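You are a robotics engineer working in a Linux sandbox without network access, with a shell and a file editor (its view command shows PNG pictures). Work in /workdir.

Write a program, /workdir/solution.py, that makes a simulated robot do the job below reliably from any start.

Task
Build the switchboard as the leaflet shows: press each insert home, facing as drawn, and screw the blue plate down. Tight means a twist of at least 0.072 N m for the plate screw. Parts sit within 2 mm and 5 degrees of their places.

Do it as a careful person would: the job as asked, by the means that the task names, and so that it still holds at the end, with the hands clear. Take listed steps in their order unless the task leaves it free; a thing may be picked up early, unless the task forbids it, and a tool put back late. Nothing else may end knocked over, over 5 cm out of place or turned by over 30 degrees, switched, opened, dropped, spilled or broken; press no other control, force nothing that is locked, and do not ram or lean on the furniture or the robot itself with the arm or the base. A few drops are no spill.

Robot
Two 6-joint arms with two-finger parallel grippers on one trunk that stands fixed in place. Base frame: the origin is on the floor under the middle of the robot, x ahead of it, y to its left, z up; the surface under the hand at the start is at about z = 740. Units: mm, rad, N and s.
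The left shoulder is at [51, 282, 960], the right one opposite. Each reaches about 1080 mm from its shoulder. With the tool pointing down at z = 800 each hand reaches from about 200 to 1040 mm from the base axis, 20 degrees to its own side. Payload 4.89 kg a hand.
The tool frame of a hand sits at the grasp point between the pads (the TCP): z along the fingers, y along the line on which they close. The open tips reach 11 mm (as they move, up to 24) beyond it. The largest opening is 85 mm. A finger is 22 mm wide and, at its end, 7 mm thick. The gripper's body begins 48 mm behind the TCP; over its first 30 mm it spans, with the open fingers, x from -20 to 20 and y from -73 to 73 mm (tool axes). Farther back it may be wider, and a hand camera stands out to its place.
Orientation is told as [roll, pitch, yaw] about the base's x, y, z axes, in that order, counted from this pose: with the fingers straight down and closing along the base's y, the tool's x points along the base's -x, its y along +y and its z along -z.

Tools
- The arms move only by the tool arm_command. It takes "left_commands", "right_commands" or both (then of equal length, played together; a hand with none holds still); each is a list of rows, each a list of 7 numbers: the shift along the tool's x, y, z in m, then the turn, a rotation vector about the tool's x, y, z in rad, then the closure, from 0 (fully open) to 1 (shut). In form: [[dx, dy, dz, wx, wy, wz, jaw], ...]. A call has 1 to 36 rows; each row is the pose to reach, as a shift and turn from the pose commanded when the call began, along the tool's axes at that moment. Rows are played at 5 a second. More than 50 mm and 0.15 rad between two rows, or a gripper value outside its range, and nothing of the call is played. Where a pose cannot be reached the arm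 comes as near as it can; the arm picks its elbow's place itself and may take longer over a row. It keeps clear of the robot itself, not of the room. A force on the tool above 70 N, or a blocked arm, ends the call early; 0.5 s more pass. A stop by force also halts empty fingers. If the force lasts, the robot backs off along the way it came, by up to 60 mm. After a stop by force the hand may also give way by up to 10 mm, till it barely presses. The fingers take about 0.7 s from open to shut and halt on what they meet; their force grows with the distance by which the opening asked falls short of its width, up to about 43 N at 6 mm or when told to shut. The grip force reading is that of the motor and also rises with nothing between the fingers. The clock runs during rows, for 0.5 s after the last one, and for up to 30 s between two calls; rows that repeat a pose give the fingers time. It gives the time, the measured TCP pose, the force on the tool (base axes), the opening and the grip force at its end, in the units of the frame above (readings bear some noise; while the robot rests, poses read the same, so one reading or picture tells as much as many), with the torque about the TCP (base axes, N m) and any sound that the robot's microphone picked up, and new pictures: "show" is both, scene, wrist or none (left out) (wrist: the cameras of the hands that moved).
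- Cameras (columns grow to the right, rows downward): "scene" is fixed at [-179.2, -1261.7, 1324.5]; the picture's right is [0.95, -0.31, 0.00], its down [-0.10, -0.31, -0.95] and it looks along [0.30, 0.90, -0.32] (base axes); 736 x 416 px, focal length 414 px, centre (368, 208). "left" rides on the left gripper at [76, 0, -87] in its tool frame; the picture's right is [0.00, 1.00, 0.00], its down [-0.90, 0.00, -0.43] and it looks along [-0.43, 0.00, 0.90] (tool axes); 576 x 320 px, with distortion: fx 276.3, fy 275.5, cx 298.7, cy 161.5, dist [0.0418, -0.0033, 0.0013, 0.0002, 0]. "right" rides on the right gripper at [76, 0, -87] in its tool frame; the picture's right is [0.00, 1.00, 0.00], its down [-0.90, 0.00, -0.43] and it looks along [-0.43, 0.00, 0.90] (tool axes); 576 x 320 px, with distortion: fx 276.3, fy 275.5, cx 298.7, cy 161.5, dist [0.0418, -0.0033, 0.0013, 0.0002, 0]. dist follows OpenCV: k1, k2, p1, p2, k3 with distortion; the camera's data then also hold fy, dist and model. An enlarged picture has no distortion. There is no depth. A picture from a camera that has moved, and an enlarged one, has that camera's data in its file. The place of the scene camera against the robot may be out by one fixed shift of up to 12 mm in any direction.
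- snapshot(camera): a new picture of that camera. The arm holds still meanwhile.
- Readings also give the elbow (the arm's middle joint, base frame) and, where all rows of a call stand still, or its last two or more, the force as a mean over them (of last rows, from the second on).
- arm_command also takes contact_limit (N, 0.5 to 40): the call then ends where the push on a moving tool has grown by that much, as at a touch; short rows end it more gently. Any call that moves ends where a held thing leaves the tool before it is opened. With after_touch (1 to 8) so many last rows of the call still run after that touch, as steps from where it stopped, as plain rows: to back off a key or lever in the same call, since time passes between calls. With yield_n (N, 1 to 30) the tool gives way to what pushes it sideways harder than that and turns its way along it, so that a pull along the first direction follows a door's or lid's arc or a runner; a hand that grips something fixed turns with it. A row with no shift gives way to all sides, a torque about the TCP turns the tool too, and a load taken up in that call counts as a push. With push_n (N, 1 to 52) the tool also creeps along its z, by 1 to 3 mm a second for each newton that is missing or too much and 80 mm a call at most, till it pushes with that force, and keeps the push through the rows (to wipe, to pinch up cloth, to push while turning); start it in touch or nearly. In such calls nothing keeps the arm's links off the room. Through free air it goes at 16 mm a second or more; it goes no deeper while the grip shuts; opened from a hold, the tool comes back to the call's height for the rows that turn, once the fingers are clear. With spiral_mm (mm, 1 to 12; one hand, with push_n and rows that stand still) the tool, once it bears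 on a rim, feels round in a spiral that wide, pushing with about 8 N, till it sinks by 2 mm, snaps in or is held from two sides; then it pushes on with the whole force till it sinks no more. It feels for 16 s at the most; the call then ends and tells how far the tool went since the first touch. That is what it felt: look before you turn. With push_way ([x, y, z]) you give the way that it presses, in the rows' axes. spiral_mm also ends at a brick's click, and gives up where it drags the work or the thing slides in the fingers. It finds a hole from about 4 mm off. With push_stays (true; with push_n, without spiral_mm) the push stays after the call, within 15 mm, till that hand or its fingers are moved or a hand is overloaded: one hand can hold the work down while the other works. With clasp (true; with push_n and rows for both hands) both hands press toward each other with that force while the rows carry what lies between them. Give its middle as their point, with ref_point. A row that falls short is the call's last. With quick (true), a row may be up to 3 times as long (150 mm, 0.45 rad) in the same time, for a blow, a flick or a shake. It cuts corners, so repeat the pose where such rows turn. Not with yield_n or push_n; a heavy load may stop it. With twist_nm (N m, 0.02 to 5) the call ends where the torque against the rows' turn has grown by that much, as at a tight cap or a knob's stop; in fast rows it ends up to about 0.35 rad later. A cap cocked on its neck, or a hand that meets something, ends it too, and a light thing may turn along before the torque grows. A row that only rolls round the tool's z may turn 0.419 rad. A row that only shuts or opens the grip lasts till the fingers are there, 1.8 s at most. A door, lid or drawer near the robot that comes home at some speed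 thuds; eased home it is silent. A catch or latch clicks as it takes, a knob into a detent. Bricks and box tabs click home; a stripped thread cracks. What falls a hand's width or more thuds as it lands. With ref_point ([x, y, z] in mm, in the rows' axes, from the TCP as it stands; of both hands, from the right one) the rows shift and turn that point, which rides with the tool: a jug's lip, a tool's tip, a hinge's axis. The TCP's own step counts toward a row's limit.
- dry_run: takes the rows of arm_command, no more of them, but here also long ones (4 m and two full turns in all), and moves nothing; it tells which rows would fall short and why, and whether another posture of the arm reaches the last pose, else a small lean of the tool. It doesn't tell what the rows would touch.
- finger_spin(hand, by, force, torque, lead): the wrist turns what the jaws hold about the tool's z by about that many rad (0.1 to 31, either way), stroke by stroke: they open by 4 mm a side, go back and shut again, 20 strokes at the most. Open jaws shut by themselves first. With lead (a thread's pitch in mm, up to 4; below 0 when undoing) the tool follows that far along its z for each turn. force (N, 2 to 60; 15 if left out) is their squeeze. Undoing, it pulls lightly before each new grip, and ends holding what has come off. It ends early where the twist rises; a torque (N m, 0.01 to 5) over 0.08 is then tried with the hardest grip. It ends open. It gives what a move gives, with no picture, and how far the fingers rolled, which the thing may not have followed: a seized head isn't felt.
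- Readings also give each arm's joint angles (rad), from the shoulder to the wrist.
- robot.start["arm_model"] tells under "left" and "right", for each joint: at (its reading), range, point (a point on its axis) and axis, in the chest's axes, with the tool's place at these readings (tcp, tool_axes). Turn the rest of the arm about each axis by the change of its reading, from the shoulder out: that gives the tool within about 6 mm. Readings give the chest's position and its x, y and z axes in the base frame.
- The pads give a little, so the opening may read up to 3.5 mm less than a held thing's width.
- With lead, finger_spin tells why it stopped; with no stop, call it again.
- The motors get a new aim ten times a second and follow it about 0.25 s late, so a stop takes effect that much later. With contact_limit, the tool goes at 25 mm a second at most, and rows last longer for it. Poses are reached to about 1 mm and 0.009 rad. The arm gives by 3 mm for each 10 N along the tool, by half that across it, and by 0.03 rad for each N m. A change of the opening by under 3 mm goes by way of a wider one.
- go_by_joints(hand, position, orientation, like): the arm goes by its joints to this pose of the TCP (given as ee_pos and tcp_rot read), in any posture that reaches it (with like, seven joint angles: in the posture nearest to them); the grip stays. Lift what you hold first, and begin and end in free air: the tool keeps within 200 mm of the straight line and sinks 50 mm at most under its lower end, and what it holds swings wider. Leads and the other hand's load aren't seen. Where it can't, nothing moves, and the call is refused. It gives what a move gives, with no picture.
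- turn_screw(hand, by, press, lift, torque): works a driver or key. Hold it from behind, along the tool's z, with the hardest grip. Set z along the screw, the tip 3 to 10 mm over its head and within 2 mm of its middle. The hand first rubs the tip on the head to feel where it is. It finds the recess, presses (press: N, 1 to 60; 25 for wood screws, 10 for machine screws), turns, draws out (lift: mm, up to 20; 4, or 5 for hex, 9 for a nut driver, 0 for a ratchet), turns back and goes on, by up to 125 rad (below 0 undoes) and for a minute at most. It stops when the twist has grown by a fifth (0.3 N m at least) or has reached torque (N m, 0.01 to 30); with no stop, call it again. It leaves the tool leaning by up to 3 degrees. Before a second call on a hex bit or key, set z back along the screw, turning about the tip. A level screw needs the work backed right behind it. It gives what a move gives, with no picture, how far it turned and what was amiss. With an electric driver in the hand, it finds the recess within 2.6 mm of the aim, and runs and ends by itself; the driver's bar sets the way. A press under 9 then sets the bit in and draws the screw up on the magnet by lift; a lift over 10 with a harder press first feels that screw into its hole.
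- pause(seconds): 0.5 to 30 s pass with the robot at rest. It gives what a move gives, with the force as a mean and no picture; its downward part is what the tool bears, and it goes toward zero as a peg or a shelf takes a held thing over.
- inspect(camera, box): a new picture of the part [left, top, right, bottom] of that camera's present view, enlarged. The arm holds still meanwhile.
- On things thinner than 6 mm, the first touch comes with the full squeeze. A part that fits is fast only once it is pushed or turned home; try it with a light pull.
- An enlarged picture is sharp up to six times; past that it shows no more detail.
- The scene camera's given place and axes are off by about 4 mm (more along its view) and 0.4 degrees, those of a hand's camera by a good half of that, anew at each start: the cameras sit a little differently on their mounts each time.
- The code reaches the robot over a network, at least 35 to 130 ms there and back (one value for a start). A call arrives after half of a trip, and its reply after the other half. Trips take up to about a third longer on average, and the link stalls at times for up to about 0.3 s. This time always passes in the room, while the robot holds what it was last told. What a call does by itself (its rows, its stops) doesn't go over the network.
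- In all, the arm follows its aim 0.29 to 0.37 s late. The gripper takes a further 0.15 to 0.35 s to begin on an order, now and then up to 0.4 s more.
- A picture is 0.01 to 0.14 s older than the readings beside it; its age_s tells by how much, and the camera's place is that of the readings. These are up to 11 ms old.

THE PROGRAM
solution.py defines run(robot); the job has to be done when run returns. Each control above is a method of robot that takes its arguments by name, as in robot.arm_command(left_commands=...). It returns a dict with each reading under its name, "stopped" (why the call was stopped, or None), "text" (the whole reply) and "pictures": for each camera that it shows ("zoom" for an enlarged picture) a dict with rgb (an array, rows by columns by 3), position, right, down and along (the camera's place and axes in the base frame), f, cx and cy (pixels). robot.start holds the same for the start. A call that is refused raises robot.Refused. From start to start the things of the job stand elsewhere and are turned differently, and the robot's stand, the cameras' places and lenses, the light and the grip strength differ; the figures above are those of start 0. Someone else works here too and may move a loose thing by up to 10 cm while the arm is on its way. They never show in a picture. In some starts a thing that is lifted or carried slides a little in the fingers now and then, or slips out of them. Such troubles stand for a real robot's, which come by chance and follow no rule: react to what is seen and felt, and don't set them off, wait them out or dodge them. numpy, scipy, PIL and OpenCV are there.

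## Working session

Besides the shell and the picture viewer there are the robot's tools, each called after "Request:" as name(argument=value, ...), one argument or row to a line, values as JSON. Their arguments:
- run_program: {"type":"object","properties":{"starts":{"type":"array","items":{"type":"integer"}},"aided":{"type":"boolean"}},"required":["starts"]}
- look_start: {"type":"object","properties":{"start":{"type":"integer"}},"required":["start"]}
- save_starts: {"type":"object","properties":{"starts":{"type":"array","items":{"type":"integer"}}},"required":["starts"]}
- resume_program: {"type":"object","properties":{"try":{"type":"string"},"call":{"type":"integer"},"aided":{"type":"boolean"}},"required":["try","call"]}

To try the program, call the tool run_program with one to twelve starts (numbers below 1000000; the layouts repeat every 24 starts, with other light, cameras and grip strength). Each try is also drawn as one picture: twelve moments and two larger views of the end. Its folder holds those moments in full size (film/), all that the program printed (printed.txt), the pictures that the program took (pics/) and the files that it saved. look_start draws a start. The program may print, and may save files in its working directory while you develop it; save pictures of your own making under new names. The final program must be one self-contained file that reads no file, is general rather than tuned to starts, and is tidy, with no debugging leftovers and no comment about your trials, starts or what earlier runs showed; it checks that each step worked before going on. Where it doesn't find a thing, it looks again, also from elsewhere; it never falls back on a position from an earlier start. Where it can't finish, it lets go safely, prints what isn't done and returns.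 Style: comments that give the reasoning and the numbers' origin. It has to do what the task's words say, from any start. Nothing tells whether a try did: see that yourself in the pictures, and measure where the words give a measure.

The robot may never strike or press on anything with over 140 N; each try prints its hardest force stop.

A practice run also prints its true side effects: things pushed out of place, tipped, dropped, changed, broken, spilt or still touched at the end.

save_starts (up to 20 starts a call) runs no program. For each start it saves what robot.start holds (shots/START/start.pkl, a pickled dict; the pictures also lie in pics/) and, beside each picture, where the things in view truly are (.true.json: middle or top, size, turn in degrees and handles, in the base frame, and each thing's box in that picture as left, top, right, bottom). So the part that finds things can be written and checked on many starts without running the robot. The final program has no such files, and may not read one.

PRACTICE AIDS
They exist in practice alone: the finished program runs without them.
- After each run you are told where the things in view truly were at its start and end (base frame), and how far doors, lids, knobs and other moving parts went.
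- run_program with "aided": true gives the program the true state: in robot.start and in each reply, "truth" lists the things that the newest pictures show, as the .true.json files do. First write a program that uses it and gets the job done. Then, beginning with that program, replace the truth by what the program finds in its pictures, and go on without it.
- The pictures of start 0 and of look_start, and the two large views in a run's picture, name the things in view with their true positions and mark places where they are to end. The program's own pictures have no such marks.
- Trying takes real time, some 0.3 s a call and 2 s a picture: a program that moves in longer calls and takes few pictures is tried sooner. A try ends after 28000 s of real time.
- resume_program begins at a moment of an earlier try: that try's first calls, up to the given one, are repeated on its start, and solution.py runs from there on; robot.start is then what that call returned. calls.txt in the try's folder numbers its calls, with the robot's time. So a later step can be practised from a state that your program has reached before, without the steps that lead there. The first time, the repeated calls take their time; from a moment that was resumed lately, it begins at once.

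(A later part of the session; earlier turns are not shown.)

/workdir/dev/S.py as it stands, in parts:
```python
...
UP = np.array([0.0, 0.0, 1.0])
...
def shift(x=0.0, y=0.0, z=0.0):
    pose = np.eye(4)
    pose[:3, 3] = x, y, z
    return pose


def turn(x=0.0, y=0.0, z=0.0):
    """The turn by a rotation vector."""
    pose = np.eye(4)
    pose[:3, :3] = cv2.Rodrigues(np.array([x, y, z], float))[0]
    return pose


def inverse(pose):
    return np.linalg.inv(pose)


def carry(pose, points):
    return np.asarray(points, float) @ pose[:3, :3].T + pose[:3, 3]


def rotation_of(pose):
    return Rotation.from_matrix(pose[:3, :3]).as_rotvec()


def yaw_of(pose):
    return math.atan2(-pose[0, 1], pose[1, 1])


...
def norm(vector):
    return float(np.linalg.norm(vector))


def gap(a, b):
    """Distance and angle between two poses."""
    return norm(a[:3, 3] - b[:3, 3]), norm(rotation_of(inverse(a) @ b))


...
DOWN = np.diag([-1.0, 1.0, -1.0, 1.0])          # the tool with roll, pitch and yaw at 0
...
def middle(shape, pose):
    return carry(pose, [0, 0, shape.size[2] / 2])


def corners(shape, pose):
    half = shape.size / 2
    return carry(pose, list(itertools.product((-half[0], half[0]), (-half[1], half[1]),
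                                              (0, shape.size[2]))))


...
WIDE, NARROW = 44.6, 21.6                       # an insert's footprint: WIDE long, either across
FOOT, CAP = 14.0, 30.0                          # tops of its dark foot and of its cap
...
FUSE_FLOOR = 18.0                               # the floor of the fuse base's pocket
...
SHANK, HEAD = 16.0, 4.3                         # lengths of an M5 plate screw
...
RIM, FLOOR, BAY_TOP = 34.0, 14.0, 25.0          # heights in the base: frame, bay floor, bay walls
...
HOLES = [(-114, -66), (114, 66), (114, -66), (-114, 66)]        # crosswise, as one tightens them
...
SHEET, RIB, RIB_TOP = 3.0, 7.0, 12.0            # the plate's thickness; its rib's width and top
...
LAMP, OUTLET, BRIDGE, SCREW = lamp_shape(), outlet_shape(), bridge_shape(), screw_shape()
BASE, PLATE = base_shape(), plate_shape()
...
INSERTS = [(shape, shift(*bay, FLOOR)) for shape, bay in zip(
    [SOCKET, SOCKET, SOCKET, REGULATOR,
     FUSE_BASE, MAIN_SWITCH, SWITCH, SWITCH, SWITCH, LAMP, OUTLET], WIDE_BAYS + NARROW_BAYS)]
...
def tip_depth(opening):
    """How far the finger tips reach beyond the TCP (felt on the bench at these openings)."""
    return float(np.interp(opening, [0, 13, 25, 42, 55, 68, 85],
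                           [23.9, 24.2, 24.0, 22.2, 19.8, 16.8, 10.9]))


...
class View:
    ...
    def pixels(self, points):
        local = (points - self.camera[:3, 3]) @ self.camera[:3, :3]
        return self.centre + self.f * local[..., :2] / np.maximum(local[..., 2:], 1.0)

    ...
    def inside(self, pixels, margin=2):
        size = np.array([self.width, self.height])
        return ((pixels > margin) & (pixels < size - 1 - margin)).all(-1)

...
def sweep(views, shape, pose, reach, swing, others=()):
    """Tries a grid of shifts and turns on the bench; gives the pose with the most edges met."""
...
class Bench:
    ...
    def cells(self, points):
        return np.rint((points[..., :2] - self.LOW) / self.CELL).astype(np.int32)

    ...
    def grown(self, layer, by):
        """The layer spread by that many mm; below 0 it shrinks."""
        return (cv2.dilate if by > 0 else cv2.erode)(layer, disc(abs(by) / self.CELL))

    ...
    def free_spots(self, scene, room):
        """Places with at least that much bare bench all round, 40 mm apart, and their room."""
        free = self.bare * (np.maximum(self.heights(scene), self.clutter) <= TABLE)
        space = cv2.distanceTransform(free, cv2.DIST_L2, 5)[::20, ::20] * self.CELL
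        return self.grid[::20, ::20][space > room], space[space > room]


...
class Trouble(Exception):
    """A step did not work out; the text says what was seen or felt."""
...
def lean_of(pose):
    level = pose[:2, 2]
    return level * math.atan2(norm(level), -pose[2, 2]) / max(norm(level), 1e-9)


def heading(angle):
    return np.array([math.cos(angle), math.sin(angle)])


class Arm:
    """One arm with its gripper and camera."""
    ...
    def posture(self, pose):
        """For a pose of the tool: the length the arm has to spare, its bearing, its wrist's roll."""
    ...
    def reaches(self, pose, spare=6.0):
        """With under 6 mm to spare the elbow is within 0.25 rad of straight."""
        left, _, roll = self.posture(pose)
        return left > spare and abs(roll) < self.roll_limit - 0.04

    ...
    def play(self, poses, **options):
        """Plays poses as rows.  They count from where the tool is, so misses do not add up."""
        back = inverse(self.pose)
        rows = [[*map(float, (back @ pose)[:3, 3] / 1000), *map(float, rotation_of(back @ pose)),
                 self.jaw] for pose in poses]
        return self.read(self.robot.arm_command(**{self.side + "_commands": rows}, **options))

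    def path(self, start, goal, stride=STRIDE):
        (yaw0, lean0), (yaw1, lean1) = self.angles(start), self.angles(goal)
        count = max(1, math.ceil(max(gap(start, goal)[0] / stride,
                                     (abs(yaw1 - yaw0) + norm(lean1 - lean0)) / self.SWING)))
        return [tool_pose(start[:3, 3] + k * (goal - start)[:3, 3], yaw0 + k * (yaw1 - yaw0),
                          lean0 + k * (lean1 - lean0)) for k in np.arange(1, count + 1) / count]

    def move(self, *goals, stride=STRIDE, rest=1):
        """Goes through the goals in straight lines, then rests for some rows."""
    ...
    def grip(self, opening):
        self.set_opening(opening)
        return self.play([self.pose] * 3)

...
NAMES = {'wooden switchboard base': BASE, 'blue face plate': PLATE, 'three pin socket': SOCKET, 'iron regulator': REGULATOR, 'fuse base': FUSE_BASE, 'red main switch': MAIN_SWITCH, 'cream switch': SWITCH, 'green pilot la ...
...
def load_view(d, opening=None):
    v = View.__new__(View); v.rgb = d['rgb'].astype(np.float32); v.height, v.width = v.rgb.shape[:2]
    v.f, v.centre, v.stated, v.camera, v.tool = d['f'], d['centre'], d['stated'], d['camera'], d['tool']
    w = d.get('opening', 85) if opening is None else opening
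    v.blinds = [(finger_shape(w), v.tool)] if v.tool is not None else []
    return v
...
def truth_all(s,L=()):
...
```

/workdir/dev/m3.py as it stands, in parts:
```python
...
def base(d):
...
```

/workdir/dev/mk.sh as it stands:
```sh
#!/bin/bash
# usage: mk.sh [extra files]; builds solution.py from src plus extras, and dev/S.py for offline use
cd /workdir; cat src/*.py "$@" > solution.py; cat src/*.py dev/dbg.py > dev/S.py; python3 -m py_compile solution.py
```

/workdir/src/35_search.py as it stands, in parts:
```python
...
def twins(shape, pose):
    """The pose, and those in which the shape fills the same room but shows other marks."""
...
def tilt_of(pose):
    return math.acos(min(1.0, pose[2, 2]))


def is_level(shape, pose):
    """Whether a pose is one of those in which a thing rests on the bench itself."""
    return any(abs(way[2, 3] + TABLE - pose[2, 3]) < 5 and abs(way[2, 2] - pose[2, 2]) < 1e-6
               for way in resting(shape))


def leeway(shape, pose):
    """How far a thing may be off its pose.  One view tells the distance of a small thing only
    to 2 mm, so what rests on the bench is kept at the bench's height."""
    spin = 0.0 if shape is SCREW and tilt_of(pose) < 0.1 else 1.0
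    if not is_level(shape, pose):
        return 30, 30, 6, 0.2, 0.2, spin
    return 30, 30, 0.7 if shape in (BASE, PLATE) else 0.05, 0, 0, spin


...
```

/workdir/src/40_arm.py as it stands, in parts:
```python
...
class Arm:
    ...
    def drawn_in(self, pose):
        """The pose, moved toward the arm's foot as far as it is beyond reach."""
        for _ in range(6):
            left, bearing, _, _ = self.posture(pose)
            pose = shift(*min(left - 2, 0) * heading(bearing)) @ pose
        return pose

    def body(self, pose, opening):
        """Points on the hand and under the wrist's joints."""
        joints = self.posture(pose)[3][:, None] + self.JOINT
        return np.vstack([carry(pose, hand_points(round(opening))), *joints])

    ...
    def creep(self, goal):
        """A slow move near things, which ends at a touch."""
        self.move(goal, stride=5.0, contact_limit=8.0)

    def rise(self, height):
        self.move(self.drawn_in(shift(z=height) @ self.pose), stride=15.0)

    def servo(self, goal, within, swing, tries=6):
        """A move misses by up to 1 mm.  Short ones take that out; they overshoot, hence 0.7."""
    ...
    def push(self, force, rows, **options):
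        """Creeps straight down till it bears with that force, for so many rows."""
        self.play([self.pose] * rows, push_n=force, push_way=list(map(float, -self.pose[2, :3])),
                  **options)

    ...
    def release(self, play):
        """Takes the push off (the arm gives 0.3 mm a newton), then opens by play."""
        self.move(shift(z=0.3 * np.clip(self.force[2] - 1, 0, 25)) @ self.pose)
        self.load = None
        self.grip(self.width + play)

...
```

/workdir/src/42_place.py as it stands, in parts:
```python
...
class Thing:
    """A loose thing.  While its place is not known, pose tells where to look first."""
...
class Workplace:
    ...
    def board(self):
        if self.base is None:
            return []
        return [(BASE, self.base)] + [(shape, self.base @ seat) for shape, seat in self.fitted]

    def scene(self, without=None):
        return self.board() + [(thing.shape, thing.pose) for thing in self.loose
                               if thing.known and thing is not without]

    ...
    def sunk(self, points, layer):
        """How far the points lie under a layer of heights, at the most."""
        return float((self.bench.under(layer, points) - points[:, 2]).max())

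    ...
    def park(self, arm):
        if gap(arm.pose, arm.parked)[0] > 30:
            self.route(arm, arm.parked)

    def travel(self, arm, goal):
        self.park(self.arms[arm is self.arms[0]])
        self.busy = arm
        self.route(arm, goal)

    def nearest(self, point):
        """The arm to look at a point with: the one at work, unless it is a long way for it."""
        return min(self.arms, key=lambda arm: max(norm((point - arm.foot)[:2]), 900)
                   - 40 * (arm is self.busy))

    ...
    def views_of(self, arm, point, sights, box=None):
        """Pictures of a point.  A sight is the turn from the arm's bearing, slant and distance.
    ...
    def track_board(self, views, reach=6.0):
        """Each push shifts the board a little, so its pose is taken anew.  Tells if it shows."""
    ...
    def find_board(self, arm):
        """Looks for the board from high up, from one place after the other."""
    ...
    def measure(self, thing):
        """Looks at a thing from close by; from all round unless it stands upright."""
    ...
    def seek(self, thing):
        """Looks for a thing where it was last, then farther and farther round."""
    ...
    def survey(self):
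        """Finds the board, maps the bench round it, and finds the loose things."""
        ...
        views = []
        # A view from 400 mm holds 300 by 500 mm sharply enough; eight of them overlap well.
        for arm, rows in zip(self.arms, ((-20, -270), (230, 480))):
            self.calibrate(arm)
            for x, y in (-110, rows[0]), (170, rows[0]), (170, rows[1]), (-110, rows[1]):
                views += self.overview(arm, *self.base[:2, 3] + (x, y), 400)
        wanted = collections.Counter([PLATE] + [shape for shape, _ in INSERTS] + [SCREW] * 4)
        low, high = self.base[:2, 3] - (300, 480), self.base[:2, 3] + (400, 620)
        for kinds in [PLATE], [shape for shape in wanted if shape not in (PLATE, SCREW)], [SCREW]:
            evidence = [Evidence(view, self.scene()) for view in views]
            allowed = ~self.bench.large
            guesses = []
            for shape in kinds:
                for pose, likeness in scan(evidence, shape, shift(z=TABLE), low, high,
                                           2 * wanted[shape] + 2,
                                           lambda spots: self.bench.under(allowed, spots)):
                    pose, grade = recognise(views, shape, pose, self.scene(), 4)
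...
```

```bash
cd /workdir && python3 - <<'E'
p='src/42_place.py'; s=open(p).read()
s=s.replace("for kinds in [PLATE], [shape for shape in wanted if shape not in (PLATE, SCREW)], [SCREW]:","for kinds in [shape for shape in wanted if shape is not SCREW], [SCREW]:")
open(p,'w').write(s)
p='src/35_search.py'; s=open(p).read()
a=s.index("def leeway(")
s=s[:a]+'''def leeway(shape, pose, loose=False):
    """How far a thing may be off its pose.  One view tells the distance of a small thing only
    to 2 mm, so its height and tilt are kept unless it is to be fitted loose."""
    spin = 0.0 if shape is SCREW and tilt_of(pose) < 0.1 else 1.0
    if loose:
        return 30, 30, 6, 0.2, 0.2, spin
    return 30, 30, 0.7 if shape in (BASE, PLATE) else 0.05, 0, 0, spin


def recognise(views, shape, pose, others, reach):
    """Fits a shape near a pose, in all the ways that it may face.  Gives pose and grade.

    The inserts share their outlines, so the grade is that of the marks where it is less.
    """
    views = [view for view in views if view.inside(view.pixels(middle(shape, pose)))]
    loose = len(views) > 1 and not is_level(shape, pose)
    freedom = leeway(shape, pose, loose)
    swing = freedom[5] * min(0.2, 2 * reach / shape.size.max())
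    return max((fit(views, shape, sweep(views, shape, twin, reach, swing, others), freedom,
                    (4, 2.5, 1.2, 0.6)[not loose:], others, judge=min)
                for twin in twins(shape, pose)), key=lambda result: result[1])
'''
open(p,'w').write(s)
E
cat > src/45_plan.py <<'E'


# ------------------------------------------------------------------------------------- grasps

Grasp = collections.namedtuple("Grasp", "tool width toll")     # tool: in the thing's own frame
Plan = collections.namedtuple("Plan", "cost arm thing pose grasp seat spot")

PAD = 11.0                                      # half a finger's width
PLAY = 8.0                                      # the fingers come in this much wider than a thing
# Width between the pads and height of the finger tips on a thing that is put in place.  The
# tips then stay 2.5 mm over the base's rim, the fuse base and the plate; on a screw they reach
# 2.5 mm under its head, from where it cannot be squeezed out.
GRIPS = collections.defaultdict(lambda: (WIDE, RIM - FLOOR + 2.5), {
    BRIDGE: (31.8, CAP - FUSE_FLOOR + 3.5), PLATE: (RIB, SHEET + 2.5), SCREW: (9.0, SHANK - 2.5)})


def grasp_at(frame, lean, side, width, depth=0.0, aside=0.0, toll=0.0):
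    """A grasp that closes along the frame's y and leans about it, the tips depth past its origin."""
    return Grasp(frame @ turn(y=lean) @ shift(x=aside) @ turn(z=side) @ DOWN
                 @ shift(z=depth - tip_depth(width)), width, toll)


@functools.lru_cache(None)
def final_grasps(shape):
    """Grasps that fit in the board.  Leaning gives 4 mm more reach for each degree."""
    width, low = GRIPS[shape]
    grasps = []
    for lean, side in itertools.product(np.arange(-3, 4) / 10, (0, math.pi)):
        # A screw's flat head is taken near the lower corner of a leaning pad.
        aside = np.clip(-40 * lean, -8, 8) if shape is SCREW else 0.0
        frame = shift(x=aside, z=low + PAD * abs(math.sin(lean)))
        grasps.append(grasp_at(frame, lean, side, width))
    return grasps


@functools.lru_cache(None)
def other_grasps(shape):
    """Grasps from any side, to fetch a thing nearer or to stand it up."""
    if shape is PLATE:
        return []
    if shape is SCREW:                          # a lying head, by the pad's corner at the bench
        return [grasp_at(shift(z=SHANK + 1.75), lean, side, 9.0, 2.5, math.copysign(9.5, lean))
                for lean in (-0.6, -0.45, 0.45, 0.6) for side in (0, math.pi)]
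    grasps = []
    for across, lean in itertools.product((np.eye(4), turn(z=math.pi / 2), turn(x=math.pi / 2)),
                                          np.arange(36) * math.pi / 18):
        length, width, height = shape.size @ abs(across[:3, :3])
        skin = 0.5 / max(abs(math.sin(lean)) / length, abs(math.cos(lean)) / height)
        grasps += [grasp_at(shift(z=shape.size[2] / 2) @ across, lean, side, width, depth,
                            toll=0.03 * (5 - depth))
                   for side in (0, math.pi) for depth in (5, 0, 7 - skin)]
    return grasps


def guises(shape, pose):
    """The poses that cannot be told from this one."""
    count = 24 if shape is SCREW else shape.facings
    return [pose @ turn(z=2 * math.pi * k / count) for k in range(count)]


def facings(shape, seat, grasp, slack):
    """The ways in which a thing that is held so may sit in its seat."""
    if shape is not SCREW:
        return guises(shape, seat)
    # The nearest insert's corner is 13.7 and 9.7 mm from a hole.  Upright fingers clear it when
    # they close across that line; leaning ones when they point outward.
    outward = math.atan2(math.copysign(9.7, seat[1, 3]), math.copysign(13.7, seat[0, 3]))
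    seats = []
    for pose in guises(shape, shift(*seat[:3, 3]) @ turn(z=outward)):
        tool = pose @ grasp.tool
        lean = lean_of(tool)
        if (lean @ heading(outward) > 0 if norm(lean) > 0.01
                else abs(tool[:2, 1] @ heading(outward)) < slack):
            seats.append(pose)
    return seats


class Planner(Workplace):
    """Chooses arm and grasp.  Costs are such that setting a thing down on the way counts 2."""

    RELAY = 2.0
    UPRIGHTING = 7.0                            # a relay with the hand leaning far, both ways

    def hazards(self, thing=None):
        """Layers of heights, with the cost of each mm that the hand would sink into them."""
        layers = [(0.1, self.bench.clutter)]    # only guessed
        if thing:
            heights = self.bench.heights(self.scene(thing))
            layers += [(3.0, heights), (0.03, self.bench.grown(heights, 4))]
        return layers

    def strain(self, arm, tool, grasp, hazards):
        """The cost of having the hand at a pose."""
        lean = norm(lean_of(tool))
        if lean > 1.0 or abs(tool[2, 1]) > 0.6 or not arm.reaches(tool):
            return math.inf
        spare, _, roll, _ = arm.posture(shift(z=50) @ tool)
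        points = arm.body(tool, grasp.width + PLAY)
        return (2 * lean + 3 * abs(tool[2, 1]) + 0.1 * abs(roll) + 0.2 * max(0, 4 - spare)
                + sum(rate * max(0, self.sunk(points, layer)) for rate, layer in hazards))

    def endings(self, shape, seats, swings=(0.0,), slack=0.3):
        """For each arm and final grasp, the cheapest seat; the hand must be able to swing there."""
        hazards, plans = self.hazards(), []
        for arm, grasp in itertools.product(self.arms, final_grasps(shape)):
            options = [Plan(max(self.strain(arm, self.base @ pose @ turn(z=swing) @ grasp.tool,
                                            grasp, hazards) for swing in swings),
                            arm, None, None, grasp, pose, None)
                       for seat in seats for pose in facings(shape, seat, grasp, slack)]
            plans.append(min(options, key=lambda plan: plan.cost))
        plans.sort(key=lambda plan: plan.cost + 0.15 * (plan.arm is not self.busy))
        if plans[0].cost == math.inf:
            raise Trouble("no arm reaches its place")
        return plans

    def spots_for(self, thing, finisher):
        """Free places for a thing with their costs: near, roomy and in the finisher's reach."""
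        spots, room = self.bench.free_spots(self.scene(thing), norm(thing.shape.size[:2]) / 2 + 10)

        def distance(point):
            return np.linalg.norm((spots - point)[:, :2], axis=1)

        costs = (0.001 * (distance(thing.pose[:3, 3]) + distance(self.base[:3, 3]))
                 + 0.02 * np.maximum(distance(finisher.foot) - 870, 0)
                 + 0.02 * np.maximum(norm(thing.shape.size[:2]) / 2 + 45 - room, 0))
        return [(costs[k], spots[k]) for k in np.argsort(costs)]

    def resting_place(self, arm, shape, grasp, spots, hazards):
        """The cheapest pose in which the hand can leave a thing on the bench, and its cost."""
        ways = [(self.UPRIGHTING * round(1 - way[2, 2]), way @ turn(z=half))
                for way in resting(shape) for half in (0, math.pi)[:1 + (abs(way[2, 2]) < 0.5)]]
        spots = [(cost, spot) for cost, spot in spots if norm((spot - arm.foot)[:2]) < 940][:8]
        best = math.inf, None
        for toll, way in ways:
            tool = way @ grasp.tool
            for (cost, spot), yaw in itertools.product(spots, np.arange(12) * math.pi / 6):
                if cost + toll + 2 * norm(lean_of(tool)) < best[0] and tool[2, 2] < -0.5:
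                    place = shift(*spot) @ turn(z=yaw)
                    total = cost + toll + self.strain(arm, place @ tool, grasp, hazards)
                    best = min(best, (total, place @ way), key=lambda pair: pair[0])
        return best

    def plan(self, shape, seats, whim):
        """The cheapest next move for a thing of that shape: to a seat, or to a better place.

        whim varies the costs, so that a move that has failed is not simply repeated.
        """
        endings = self.endings(shape, seats)
        best = Plan(math.inf, *[None] * 6)
        things = {thing: self.hazards(thing) for thing in self.loose if thing.shape is shape}

        def picks(thing, arm, grasp):
            toll = grasp.toll + 0.3 * (arm is not self.busy) + whim * self.chance.random()
            return min((Plan(toll + self.strain(arm, pose @ grasp.tool, grasp, things[thing]),
                             arm, thing, pose, grasp, None, None)
                        for pose in guises(shape, thing.pose)), key=lambda plan: plan.cost)

        for thing, ending in itertools.product(things, endings):
            if ending.cost < best.cost:
                plan = picks(thing, ending.arm, ending.grasp)
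                if plan.cost + ending.cost < best.cost:
                    best = plan._replace(cost=plan.cost + ending.cost, seat=ending.seat)
        rest = self.RELAY + endings[0].cost
        for thing in things if rest < best.cost else []:
            spots = self.spots_for(thing, endings[0].arm)
            for plan in sorted((picks(thing, arm, grasp) for arm in self.arms
                                for grasp in final_grasps(shape) + other_grasps(shape)),
                               key=lambda plan: plan.cost):
                if plan.cost + rest < best.cost:
                    cost, spot = self.resting_place(plan.arm, shape, plan.grasp, spots,
                                                    things[thing])
                    if plan.cost + rest + cost < best.cost:
                        best = plan._replace(cost=plan.cost + rest + cost, spot=spot)
        if best.arm is None:
            raise Trouble("no arm can get at it")
        return best
E
cat > src/50_job.py <<'E'


# ------------------------------------------------------------------------------------ the job

STARTED = 4.3                                   # a screw's head stands this high as its thread takes
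PITCH = 0.8                                     # of an M5 thread
TWIST = 0.1                                     # N m: the 0.072 asked, and twice the reading's noise
STROKE = 0.6                                    # the fingers turn a head this far to either side


class Job(Planner):
    """The steps of the leaflet."""

    TRIES = 12                                  # for each part; a relay uses one up, too

    def __init__(self, robot):
        super().__init__(robot)
        self.tight = set()

    # ---- taking and leaving

    def pick(self, plan):
        """Takes a thing.  It may have been moved, so it is looked at all the way down."""
        arm, thing, grasp = plan.arm, plan.thing, plan.grasp
        shape, others, thing.pose = thing.shape, self.scene(thing), plan.pose
        arm.asked = grasp.width + PLAY
        self.travel(arm, thing.pose @ grasp.tool @ shift(z=-75))
        pose, grade = recognise([arm.look(corners(shape, thing.pose), 15)], shape, thing.pose,
                                others, 8)
        if grade > self.LIKELY:
            thing.pose = pose
        elif self.measure(thing) < self.LIKELY:
            thing.known = False
            raise Trouble("it is not where it was seen")
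        distance, angle = gap(thing.pose, plan.pose)
        if distance > 10 or angle > 0.3:
            raise Trouble("it lies otherwise than it seemed from afar")
        arm.asked = grasp.width + PLAY
        self.travel(arm, thing.pose @ grasp.tool @ shift(z=-45))

        thing.known = False                     # from here on, a failure leaves its place in doubt
        arm.creep(thing.pose @ grasp.tool @ shift(z=-1))
        arm.servo(thing.pose @ grasp.tool, 0.6, 0.02)
        if self.follow(arm, thing, others) < self.FAINT:
            raise Trouble("it is not between the fingers")
        arm.servo(thing.pose @ grasp.tool, 1.0, 0.04)
        arm.grip(0)
        if not grasp.width - 4.5 < arm.opening < grasp.width + 3:
            closed = arm.opening
            arm.grip(max(closed, grasp.width) + PLAY)
            raise Trouble(f"the fingers closed to {closed:.0f} mm, not {grasp.width:.0f}")
        # Closing has lined it up with the pads; the picture tells the rest.
        off = inverse(thing.pose @ grasp.tool) @ arm.pose
        thing.pose = arm.pose @ shift(-off[0, 3], 0, -off[2, 3]) @ inverse(grasp.tool)
        self.follow(arm, thing, others, (0.5, 0.5, 0.05, 0, 0, 0.02 * (shape is not SCREW)))
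        arm.load, arm.held, arm.width = thing, inverse(arm.pose) @ thing.pose, grasp.width
        if not self.comes_up(arm):
            arm.release(PLAY)
            raise Trouble("it does not come up")

    def follow(self, arm, thing, others, freedom=None):
        """Fits a thing at the fingers anew.  Gives the grade."""
        view = arm.look(corners(thing.shape, thing.pose))
        pose, grade = fit([view], thing.shape, thing.pose,
                          freedom or leeway(thing.shape, thing.pose), others=others)
        if grade > self.FAINT:
            thing.pose = pose
        return grade

    def comes_up(self, arm):
        """A light pull: 4 N is more than any loose part weighs, and less than the board."""
        arm.play(arm.path(arm.pose, shift(z=12) @ arm.pose, 4.0), contact_limit=4.0)
        return not arm.stopped

    def check_hold(self, arm):
        """A carried thing may have slid down between the pads, or swung about their axis."""
        shape, pose = arm.load.shape, arm.load.pose
        view = arm.look(corners(shape, pose), 10)
        across = np.cross(arm.pose[:3, 1], UP)
        axes = np.array([across, np.cross(UP, across), UP]).T
        freedom = (1, 1, 3, 0.02, 0.05, 0.02) if shape is PLATE else (0.05, 0.3, 3, 0, 0.1, 0)
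        seen, grade = max((fit([view], shape, shift(z=-drop) @ pose, freedom, (3, 1.5, 0.6),
                               self.scene(), axes) for drop in (0, 4)),
                          key=lambda result: result[1])
        # For a small thing the fit scatters by 1 mm at its corners, so less is not believed.
        moved = np.linalg.norm(corners(shape, seen) - corners(shape, pose), axis=1).max()
        if grade > self.LIKELY and (moved > 1.5 or shape is PLATE):
            arm.held, arm.load.pose = inverse(arm.pose) @ seen, seen
            if gap(seen, pose)[1] > 0.2:
                raise Trouble("it has swung in the fingers")

    def bear(self, arm, force, **options):
        """Goes down till the push is borne and the hand sinks no more."""
        for _ in range(5):
            height = arm.pose[2, 3]
            arm.push(force, 10, **options)
            if arm.force[2] > force / 2 and height - arm.pose[2, 3] < 1:
                return
        raise Trouble("nothing bears it")

    def set_down(self, arm, pose):
        thing = arm.load
        self.travel(arm, shift(z=55) @ pose @ inverse(arm.held))
        self.check_hold(arm)
        arm.creep(shift(z=4) @ pose @ inverse(arm.held))
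        arm.servo(shift(z=3) @ pose @ inverse(arm.held), 2, 0.05)
        self.bear(arm, 3)
        arm.release(PLAY)
        arm.move(arm.pose @ shift(z=-30), stride=6.0)
        thing.pose, thing.known = shift(*(thing.pose - pose)[:2, 3]) @ pose, True

    def recover(self):
        """After a failure: leaves what is held on a free place, and gets the hand clear."""
        arm = self.busy
        for _ in range(3):
            try:
                if arm.load:
                    grasp = Grasp(inverse(arm.held), arm.width, 0.0)
                    spot = self.resting_place(arm, arm.load.shape, grasp,
                                              self.spots_for(arm.load, arm),
                                              self.hazards(arm.load))[1]
                    if spot is None:
                        break
                    self.set_down(arm, spot)
                arm.rise(40)
                return
            except Trouble as trouble:
                print(f"While getting clear: {trouble}")
        if arm.load:                            # no free place could be had: where it is, then
            arm.push(3, 36)
            arm.release(PLAY)
        arm.rise(40)

    # ---- putting in place

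    def over(self, arm, seat, height):
        """The tool's pose that has the load that high over its seat."""
        return shift(z=height) @ self.base @ seat @ inverse(arm.held)

    def bring(self, arm, seat, height):
        """Carries the load over its seat, and looks at both from there.  Gives the view."""
        for _ in range(3):
            self.travel(arm, self.over(arm, seat, height))
            self.check_hold(arm)
            view = arm.look()
            if self.track_board([view]):
                return view
            if not self.track_board([view], 25):
                self.find_board(arm)
        raise Trouble("the board does not show under the hand")

    def snaps(self, arm):
        """Presses the load home.  Its catch takes about 10 N and is heard; failing that, a light
        pull tells.  Giving way sideways lets the bay's walls centre it."""
        for force in 12, 12, 20:
            arm.push(force, 12, yield_n=2)
            if "snap" in arm.text:
                return True
        arm.move(shift(z=0.3 * arm.force[2]) @ arm.pose)
        return not self.comes_up(arm)

    def press_in(self, arm, seat):
        for _ in range(3):
            # From 50 mm it clears all that is in the base; from 14 mm its foot is 3 mm over the
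            # bay's walls.
            first = self.bring(arm, seat, 50)
            arm.move(self.over(arm, seat, 45))
            arm.creep(self.over(arm, seat, 18))
            self.track_board([first, arm.look()], 2)
            arm.move(self.over(arm, seat, 14), stride=3.0)
            arm.servo(self.over(arm, seat, 14), 0.5, 0.008)
            if self.snaps(arm):
                arm.release(6)
                return
            arm.rise(30)
        raise Trouble("it does not snap in")

    def lay_plate(self, arm, seat):
        """Its windows have 0.9 mm of play round the inserts, which stand up to 22 mm over it."""
        for _ in range(4):
            self.bring(arm, seat, 45)
            arm.move(self.over(arm, seat, 35))
            for height in 24, 13:
                arm.creep(self.over(arm, seat, height))
                arm.servo(self.over(arm, seat, height), 0.4, 0.004, 8)
            self.bear(arm, 6, yield_n=1)
            if arm.pose[2, 3] - self.over(arm, seat, 0)[2, 3] < 3:
                arm.release(3.5)                # the inserts leave the fingers no more room
                return
            arm.rise(30)
        raise Trouble("it does not go down over the inserts")

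    def start_screw(self, arm, seat):
        """Its tip goes 11.7 mm into the hole before the thread takes."""
        for _ in range(3):
            self.bring(arm, seat, SHANK + 30)
            arm.move(self.over(arm, seat, SHANK + 24))
            arm.creep(self.over(arm, seat, SHANK + 3))
            arm.servo(self.over(arm, seat, SHANK + 2), 0.3, 0.05, 10)
            self.bear(arm, 3, yield_n=1)
            for _ in range(2):                  # on the plate's rim, then on the base's
                if arm.pose[2, 3] - self.over(arm, seat, STARTED)[2, 3] > 4:
                    arm.push(4, 6, spiral_mm=3)
            if abs(arm.pose[2, 3] - self.over(arm, seat, STARTED)[2, 3]) <= 4:
                arm.release(4)
                return
            arm.rise(30)
        raise Trouble("it does not find its hole")

    def install(self, shape, seats):
        """Gets a thing of that shape into one of the seats.  Gives the seat."""
        put = {PLATE: self.lay_plate, SCREW: self.start_screw}.get(shape, self.press_in)
        failures = 0
        for _ in range(self.TRIES):
            for thing in self.loose:
                if thing.shape is shape and not thing.known:
                    self.seek(thing)
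            try:
                plan = self.plan(shape, seats, 0.3 * max(0, failures - 1))
                self.pick(plan)
                if plan.seat is None:
                    self.set_down(plan.arm, plan.spot)
                    continue
                put(plan.arm, plan.seat)
            except Trouble as trouble:
                print(f"The {shape.name}: {trouble}; trying again.")
                failures += 1
                self.recover()
                continue
            self.loose.remove(plan.thing)
            self.fitted.append((shape, shift(z=STARTED * (shape is SCREW)) @ plan.seat))
            plan.arm.rise(30)
            return plan.seat
        raise Trouble(f"the {shape.name} could not be put in")

    # ---- tightening

    def strokes(self, arm, at, count, step):
        """Turns a head with the finger tips: shut, clockwise, open by 2 mm a side, back.

        Gives how far the last stroke got if the twist rose to TWIST, else None.
        """
        # Only a pure roll may be as long as 0.4 rad a row.
        longest = 0.4 if norm(lean_of(at(0))) < 0.01 else arm.SWING
        forth, back = (np.linspace(-STROKE, STROKE, math.ceil(2 * STROKE / size - 1e-6) + 1)
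                       for size in (min(step, longest), longest))
        stroke = ([(angle, 0) for angle in [*forth, STROKE]]
                  + [(angle, 13) for angle in [*back[::-1], -STROKE]])
        while count > 0:
            many = min(count, 35 // len(stroke))
            angles, openings = zip((-STROKE, 13), *stroke * many)
            arm.play([at(angle) for angle in angles], openings, twist_nm=TWIST)
            if arm.stopped:
                if "torque" not in arm.stopped:
                    raise Trouble(f"the turning was stopped ({arm.stopped})")
                gone = gap(arm.pose, at(-STROKE))[1]
                arm.grip(13)
                arm.move(at(-STROKE))
                return gone
            count -= many
        return None

    def tighten(self, index):
        """Runs a started screw down and tightens it.  The turning drags the board along a
        little, so the head is found anew every twelve strokes."""
        stalls, height = 0, STARTED
        for _ in range(15):
            seat = shift(z=-self.fitted[index][1][2, 3] + RIM + SHEET - SHANK) @ self.fitted[index][1]
            plan = self.endings(SCREW, [seat], (-STROKE - 0.1, 0, STROKE + 0.1), 0.01)[0]
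            arm, axis, level = plan.arm, self.base @ plan.seat, 2.5

            def at(angle, lift=0.0):
                return shift(z=level + lift) @ axis @ turn(z=-angle) @ plan.grasp.tool

            try:
                arm.asked = 24.0
                self.travel(arm, at(0, 32))
                view = arm.look()
                if not self.track_board([view]):
                    if not self.track_board([view], 25):
                        self.find_board(arm)
                    continue
                axis, views = self.base @ plan.seat, []
                for angle in STROKE, -STROKE:
                    arm.move(arm.drawn_in(at(angle, 25)), rest=2)
                    views.append(arm.look(corners(SCREW, axis), 8))
                others = [part for part in self.scene() if part[0] is not SCREW]
                head, grade = max((fit(views, SCREW, shift(z=guess) @ axis, (1, 1, 3, 0, 0, 0),
                                       others=others) for guess in (0.5, 2.5, STARTED)),
                                  key=lambda result: result[1])
                if grade > self.FAINT:
                    height = head[2, 3] - axis[2, 3]
                    axis = shift(*(head - axis)[:2, 3]) @ axis
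                if stalls >= 3 and height < 1.2:
                    self.fitted[index] = SCREW, seat
                    self.tight.add(index)
                    return

                # The seated head is only 3.5 mm high, so the plate's level is felt, and the
                # tips work 0.7 mm over it.
                arm.asked = 13.0
                arm.move(arm.drawn_in(at(0, 20)))
                arm.creep(at(0, 3))
                arm.servo(at(0, 2), 0.4, 0.05)
                self.bear(arm, 4)
                felt = arm.pose[2, 3] - at(0)[2, 3]
                if felt > 2.5:
                    raise Trouble(f"the finger tips bear {felt:.0f} mm over the plate")
                level += felt + 0.7
                arm.move(at(0))
                arm.move(at(-STROKE))
                # Fast strokes would swing the board round once the head seats, so the last
                # 0.7 mm go slowly.  It is tight when three strokes in a row stall.
                fast = min(12, round((height - 0.7) / PITCH * math.pi / STROKE))
                stalls = 0
                if fast > 2:
                    self.strokes(arm, at, fast, 0.4)
                    height -= fast * STROKE / math.pi * PITCH
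                else:
                    for _ in range(12):
                        gone = self.strokes(arm, at, 1, 0.1)
                        stalls = 0 if gone is None else stalls + 1 if gone < STROKE else 1
                        if stalls == 3:
                            break
                arm.move(at(0))
                arm.rise(25)
            except Trouble as trouble:
                print(f"Tightening a screw: {trouble}; trying again.")
                arm.grip(13)
                arm.rise(25)
        raise Trouble("a screw did not come tight")

    # ---- the whole

    def faults(self):
        """Looks at the board from three sides.  Gives the parts that do not show in their seats."""
        centre = carry(self.base, [0, 0, RIM])
        views = self.views_of(self.nearest(centre), centre,
                              [(angle, 0.35, 250) for angle in (-1.5, 0, 1.5)],
                              corners(BASE, self.base))
        self.track_board(views)
        parts, faults = self.board(), []
        for index, (shape, pose) in enumerate(parts[1:]):
            seen, grade = fit(views, shape, pose, (1, 1, 3, 0, 0, 0.03), (4, 2, 1),
                              parts[:index + 1] + parts[index + 2:])
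            if shape is not SCREW and (grade < self.FAINT or gap(seen, pose)[0] > 2.5):
                faults.append(index)
        return faults

    def build(self):
        self.survey()
        for shape, seat in INSERTS:
            self.install(shape, [seat])
        for index in self.faults():
            print(f"The {self.fitted[index][0].name} does not show as home.")
        self.install(PLATE, [shift(z=RIM)])
        # The plate has more play than the screws, so all four are started before any is tightened.
        seats = [shift(x, y, RIM + SHEET - SHANK) for x, y in HOLES]
        free = list(seats)
        while free:
            used = self.install(SCREW, free)
            free = [seat for seat in free if gap(seat, used)[0] > 1]
        for seat in seats:
            self.tighten(min(range(len(self.fitted)), key=lambda k: gap(self.fitted[k][1], seat)[0]))
        for index in self.faults():
            print(f"Not done: the {self.fitted[index][0].name} does not show as home.")


def run(robot):
    job = Job(robot)
    try:
        job.build()
    except Trouble as trouble:
        left = [thing.shape.name for thing in job.loose] if job.loose or job.fitted else ["all"]
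        print(f"Stopped: {trouble}.  Not put in: {', '.join(left) or 'nothing'}.  "
              f"Screws tight: {len(job.tight)} of 4.")
    try:
        job.recover()
        for arm in job.arms:
            job.park(arm)
    except Trouble as trouble:
        print(f"The hands are not parked: {trouble}.")
E
cat > dev/wrap.py <<'E'


# ---- dev wrapper
import pickle, time, sys, contextlib, traceback
np.set_printoptions(suppress=True, precision=1, linewidth=250)
def P6(T): return np.r_[T[:3, 3], np.degrees(rotation_of(T))].round(1)
def PY(T): return '(%.1f %.1f %.1f y%.1f t%.1f)'%(*T[:3,3],math.degrees(yaw_of(T)),math.degrees(tilt_of(T)))
def PT(T): return '[%.1f %.1f %.1f y%.0f l%.2f]'%(*T[:3,3],math.degrees(yaw_of(T@DOWN)),norm(lean_of(T)))
ST=dict(depth=0,t=0,views=0,quiet=0,job=None,calls=0)
def show(x):
    if isinstance(x,Shape): return x.name
    if isinstance(x,Thing): return x.shape.name+PY(x.pose)
    if isinstance(x,Arm): return x.side
    if isinstance(x,Plan): return 'Plan(%.2f %s %s w%.0f %s %s)'%(x.cost,x.arm.side,show(x.thing),x.grasp.width,PT(x.pose@x.grasp.tool) if x.thing else '', 'seat'+PY(x.seat) if x.seat is not None else 'spot'+PY(x.spot))
    if isinstance(x,View): return 'v%d'%getattr(x,'n',-1)
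    if isinstance(x,np.ndarray) and x.shape==(4,4): return PY(x)
    if isinstance(x,(float,np.floating)): return '%.2f'%x
    if isinstance(x,(list,tuple)): return '['+' '.join(show(i) for i in x[:6])+']' if not(x and isinstance(x[0],tuple) and isinstance(x[0][0],Shape)) else '..'
    if callable(x): return ''
    return str(x)
def say(*a): print('%5.0f'%ST['t'],' '*ST['depth']+' '.join(map(str,a)),flush=True)
def trace(owner,name,head=True,after=None):
    f=getattr(owner,name)
    def g(self,*a,**k):
        if head: say('>',name,*map(show,a))
        ST['depth']+=1
        try: r=f(self,*a,**k)
        except Trouble as e:
            ST['depth']-=1; say('!',name,e); raise
        ST['depth']-=1
        if r is not None or not head or after: say('<',name,*([] if head else map(show,a)),'->',show(r),after(self,*a) if after else '')
        return r
    setattr(owner,name,g)
def armstate(a,*x): return '%s F%s w%.1f %s %s'%(PT(a.pose),a.force,a.opening,[l for l in a.text.split('\n') if l.startswith(('heard','the '))] or '',a.stopped[:70])
for n in 'find_board','seek','survey','pick','set_down','recover','press_in','lay_plate','start_screw','install','tighten','faults': trace(Job,n)
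trace(Job,'calibrate',after=lambda s,a:(P6(a.fix),a.bias,PY(s.base)))
for n in 'measure','plan','guesses','comes_up','strokes','is_none':
    if hasattr(Job,n): trace(Job,n,False)
trace(Job,'track_board',False,lambda s,*a:PY(s.base))
trace(Job,'check_hold',False,lambda s,a:P6(a.held@DOWN))
for n in 'push','grip': trace(Arm,n,False,armstate)
trace(Arm,'servo',False,lambda a,g,*x:(a.pose-g)[:3,3])
_read=Arm.read
def read(self,reply): ST['t']=reply['t']; ST['calls']+=1; self.reply=reply; _read(self,reply)
Arm.read=read
_look=Arm.look
def look(self,*a,**k):
    v=_look(self,*a,**k); v.n=ST['views']; ST['views']+=1; j=ST['job']
    with open('views.pkl','ab') as f: pickle.dump(dict(n=v.n,jpg=cv2.imencode('.png',v.rgb.astype(np.uint8))[1],f=v.f,centre=v.centre,stated=v.stated,camera=v.camera,tool=v.tool,opening=self.opening,side=self.side,load=self.load and (self.load.shape.name,self.held),scene=[(s.name,p) for s,p in j.scene()],lost=[(t.shape.name,t.pose) for t in j.loose if not t.known]),f)
    return v
Arm.look=look
_fit=fit
def fit(views,shape,pose,*a,**k):
    r=_fit(views,shape,pose,*a,**k)
    if not ST['quiet']: say('  fit',show(views),shape.name,PY(r[0]),'d',(middle(shape,r[0])-middle(shape,pose)),'%.1f'%math.degrees(gap(r[0],pose)[1]),'g%.2f'%r[1])
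    return r
_rec=recognise
def recognise(views,shape,pose,*a,**k):
    ST['quiet']+=1; r=_rec(views,shape,pose,*a,**k); ST['quiet']-=1
    if r[1]>0.3 or len(views)<5: say('  rec',show(views),shape.name,PY(r[0]),'d',(middle(shape,r[0])-middle(shape,pose)),'%.1f'%math.degrees(gap(r[0],pose)[1]),'g%.2f'%r[1])
    return r
_init=Job.__init__
def init(self,robot): ST['job']=self; _init(self,robot)
Job.__init__=init
_learn=Job.learn
def learn(self,views):
    _learn(self,views); b=self.bench; np.savez_compressed('bench.npz',bare=b.bare,large=b.large,clutter=b.clutter)
Job.learn=learn
_run=run
def run(robot):
    t0=time.time(); real=sys.stdout; notes=[]
    class Tee:
        def __init__(s,f): s.f=f
        def write(s,x):
            s.f.write(x)
            if x[:1].isalpha(): notes.append(x[:90])
        def flush(s): s.f.flush()
    with open('out.txt','w') as f, contextlib.redirect_stdout(Tee(f)):
        try: _run(robot)
        except Exception: traceback.print_exc(file=f); notes.append(traceback.format_exc()[-300:])
    print('%.0fs real, %d calls, %d views'%(time.time()-t0,ST['calls'],ST['views']),*notes[:12],sep='\n')
E
python3 - <<'E'
p='/workdir/dev/dbg.py'; s=open(p).read()
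s+='''
BY={s.name:s for s in NAMES.values()}
def load_run(folder):
    V=[]
    with open(folder+'/views.pkl','rb') as f:
        while True:
            try: d=pickle.load(f)
            except Exception: break
            V.append(d)
    return V
def view_of(d):
    v=load_view(dict(d,rgb=cv2.imdecode(d['jpg'],1))); v.scene=[(BY[n],p) for n,p in d['scene']]; v.n=d['n']; return v
'''
open(p,'w').write(s)
E
dev/mk.sh dev/wrap.py; cat > dev/t19.py <<'E'
import sys; sys.path.insert(0,'dev')
from S import *
class R:
    Refused=Exception
for s in map(int,sys.argv[1:]):
    r=R(); r.start=pickle.load(open('shots/%d/start.pkl'%s,'rb')); j=Job(r); T=truth_all(s)
    j.base=[p for a,p in T if a is BASE][0]; j.loose=[Thing(a,p) for a,p in T if a is not BASE]
    c=j.bench.cells(j.base[:3,3]); j.bench.bare[c[1]-150:c[1]+250,c[0]-100:c[0]+100]=1
    out=[]; t0=time.time()
    for sh,seats in [(a,[b]) for a,b in INSERTS]+[(PLATE,[shift(z=RIM)])]+[(SCREW,[shift(x,y,21)]) for x,y in HOLES]:
        if not any(t.shape is sh for t in j.loose): out.append('-'); continue
        for k in range(4):
            try: p=j.plan(sh,seats,0)
            except Trouble as e: out.append(str(e)); break
            j.busy=p.arm; l=norm(lean_of(p.grasp.tool))
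            out.append('%s%s%s%s'%(p.arm.side[0],'%.1f'%p.cost if p.cost>0.75 else '','/%.1f'%l if l>0.01 else '','>' if p.seat is None else ''))
            if p.seat is None: p.thing.pose=p.spot
            else: j.loose.remove(p.thing); j.fitted.append((sh,p.seat)); break
    tt=[]
    for x,y in HOLES:
        try: p=j.endings(SCREW,[shift(x,y,21)],(-.7,0,.7),0.01)[0]; tt.append('%s%.1f'%(p.arm.side[0],norm(lean_of(p.grasp.tool))))
        except Trouble: tt.append('NONE')
    print(s,'%.0fs'%(time.time()-t0),' '.join(out),'|',' '.join(tt),flush=True)
E
python3 dev/t19.py $(seq 0 11) > v/o1.txt 2>&1 & python3 dev/t19.py $(seq 12 23) > v/o2.txt 2>&1; wait; cat v/o1.txt v/o2.txt
```

```text
0 5s r r l1.0/0.1 l2.6> r r1.4/0.3 r r r r l l/0.1 l r r r - - | r0.0 r0.0 r0.0 r0.0
1 5s r r r r r r r l l l l l r r r - - | r0.0 r0.0 r0.0 r0.0
2 6s l l l r1.3/0.2 l0.9/0.1 l l l l5.5/0.7> l l l l1.0/0.2 r r0.8/0.2 l1.5/0.2 - - | r0.0 l0.0 l0.0 l0.0
3 6s l0.9/0.1 l1.4/0.3 l3.8/0.2> r r1.4/0.3 r r r l l l0.9/0.1 r r1.3/0.3 r r l2.8> r - - | r0.0 r0.0 r0.0 l0.2
4 4s r r l l l - l l - l l l l l - - - | l0.0 l0.0 l0.0 l0.0
5 5s l l l5.3/0.5> r l1.8/0.3 l l l l l l l l r r r1.2/0.3 - - | r0.0 r0.0 r0.0 l0.0
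6 7s r l1.3/0.2 r3.9/0.2> r no arm can get at it l4.6/0.3> l l l l r r/0.1 l1.4/0.2 l r r r - - | r0.0 r0.0 r0.0 r0.0
7 6s r r1.0/0.2 r4.0/0.3> r l r r r l2.9> r r4.0/0.3> r r r r r r l0.8/0.1 - - | r0.0 l0.0 r0.0 r0.0
8 4s r r r/0.1 r r l l l l/0.1 l l l r r r - - | r0.0 r0.0 r0.0 r0.0
9 5s l l l5.4/0.5> l r0.9/0.1 l l l l l/0.1 l l l r r l1.5/0.3 - - | l0.0 l0.1 l0.0 l0.0
10 4s r r l r l l l l r r r l r r r - - | r0.0 r0.0 r0.0 r0.0
11 6s l l - l2.8> r l l l l l l l1.3/0.3 l r r r0.9/0.2 l - | l0.0 r0.0 l0.0 l0.0
12 10s l l l3.6/0.2> r l5.5/0.5> r l5.2/0.5> l l l l l l l/0.1 l r r r - - | r0.0 r0.0 r0.0 r0.1
13 5s r r l2.3/0.3 r r r r l l4.2/0.3> r r r r r r r - - | r0.0 r0.0 r0.0 r0.0
14 11s r r l3.6> r l4.9/0.3> r l0.8/0.1 r r r l2.8> r r4.7/0.5> r r r r r r0.8/0.2 - - | r0.0 r0.2 r0.0 r0.0
15 4s l l l l l l l l r r r r r r r - - | r0.0 r0.0 r0.0 r0.0
16 7s l l1.0/0.2 l1.7/0.3 l2.9> r l l l l1.4/0.3 r4.4/0.3> r l r l r r r - - | r0.0 r0.0 r0.0 l0.1
17 7s r l0.9/0.1 r1.3/0.2 r l l l l l4.0/0.3> l l/0.1 l4.3/0.3> r l r r r0.8/0.2 - - | r0.0 r0.0 r0.0 r0.1
18 8s r l4.1/0.2> l r4.5/0.3> r r1.0/0.2 l l l l1.0/0.2 l5.4/0.7> l l l/0.1 l r r r/0.1 - - | r0.0 r0.0 r0.0 r0.1
19 4s r r r l l l l l l l l l l l l - - | l0.0 l0.0 l0.0 l0.0
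20 13s l3.9> r1.2/0.2 l4.3/0.2> r l6.4/0.7> r r5.2/0.5> r r0.9/0.2 r/0.1 r r l2.9> r l2.8> r r0.8/0.2 no arm can get at it r r1.5/0.3 l2.7> r - - | NONE r0.0 r0.0 NONE
21 5s l l l l l l l l r r l l5.2/0.5> l r r r - - | r0.0 r0.0 r0.0 r0.0
22 6s r r l3.0> r l3.5/0.1> r l4.4/0.3> l l l r r r r l r r r/0.1 - - | r0.0 r0.0 r0.0 r0.2
23 4s l0.8/0.1 r1.4/0.2 r1.5/0.3 r r r r r l3.6/0.2> r r r l0.9/0.1 r r r - - | r0.0 r0.0 r0.0 r0.0
```

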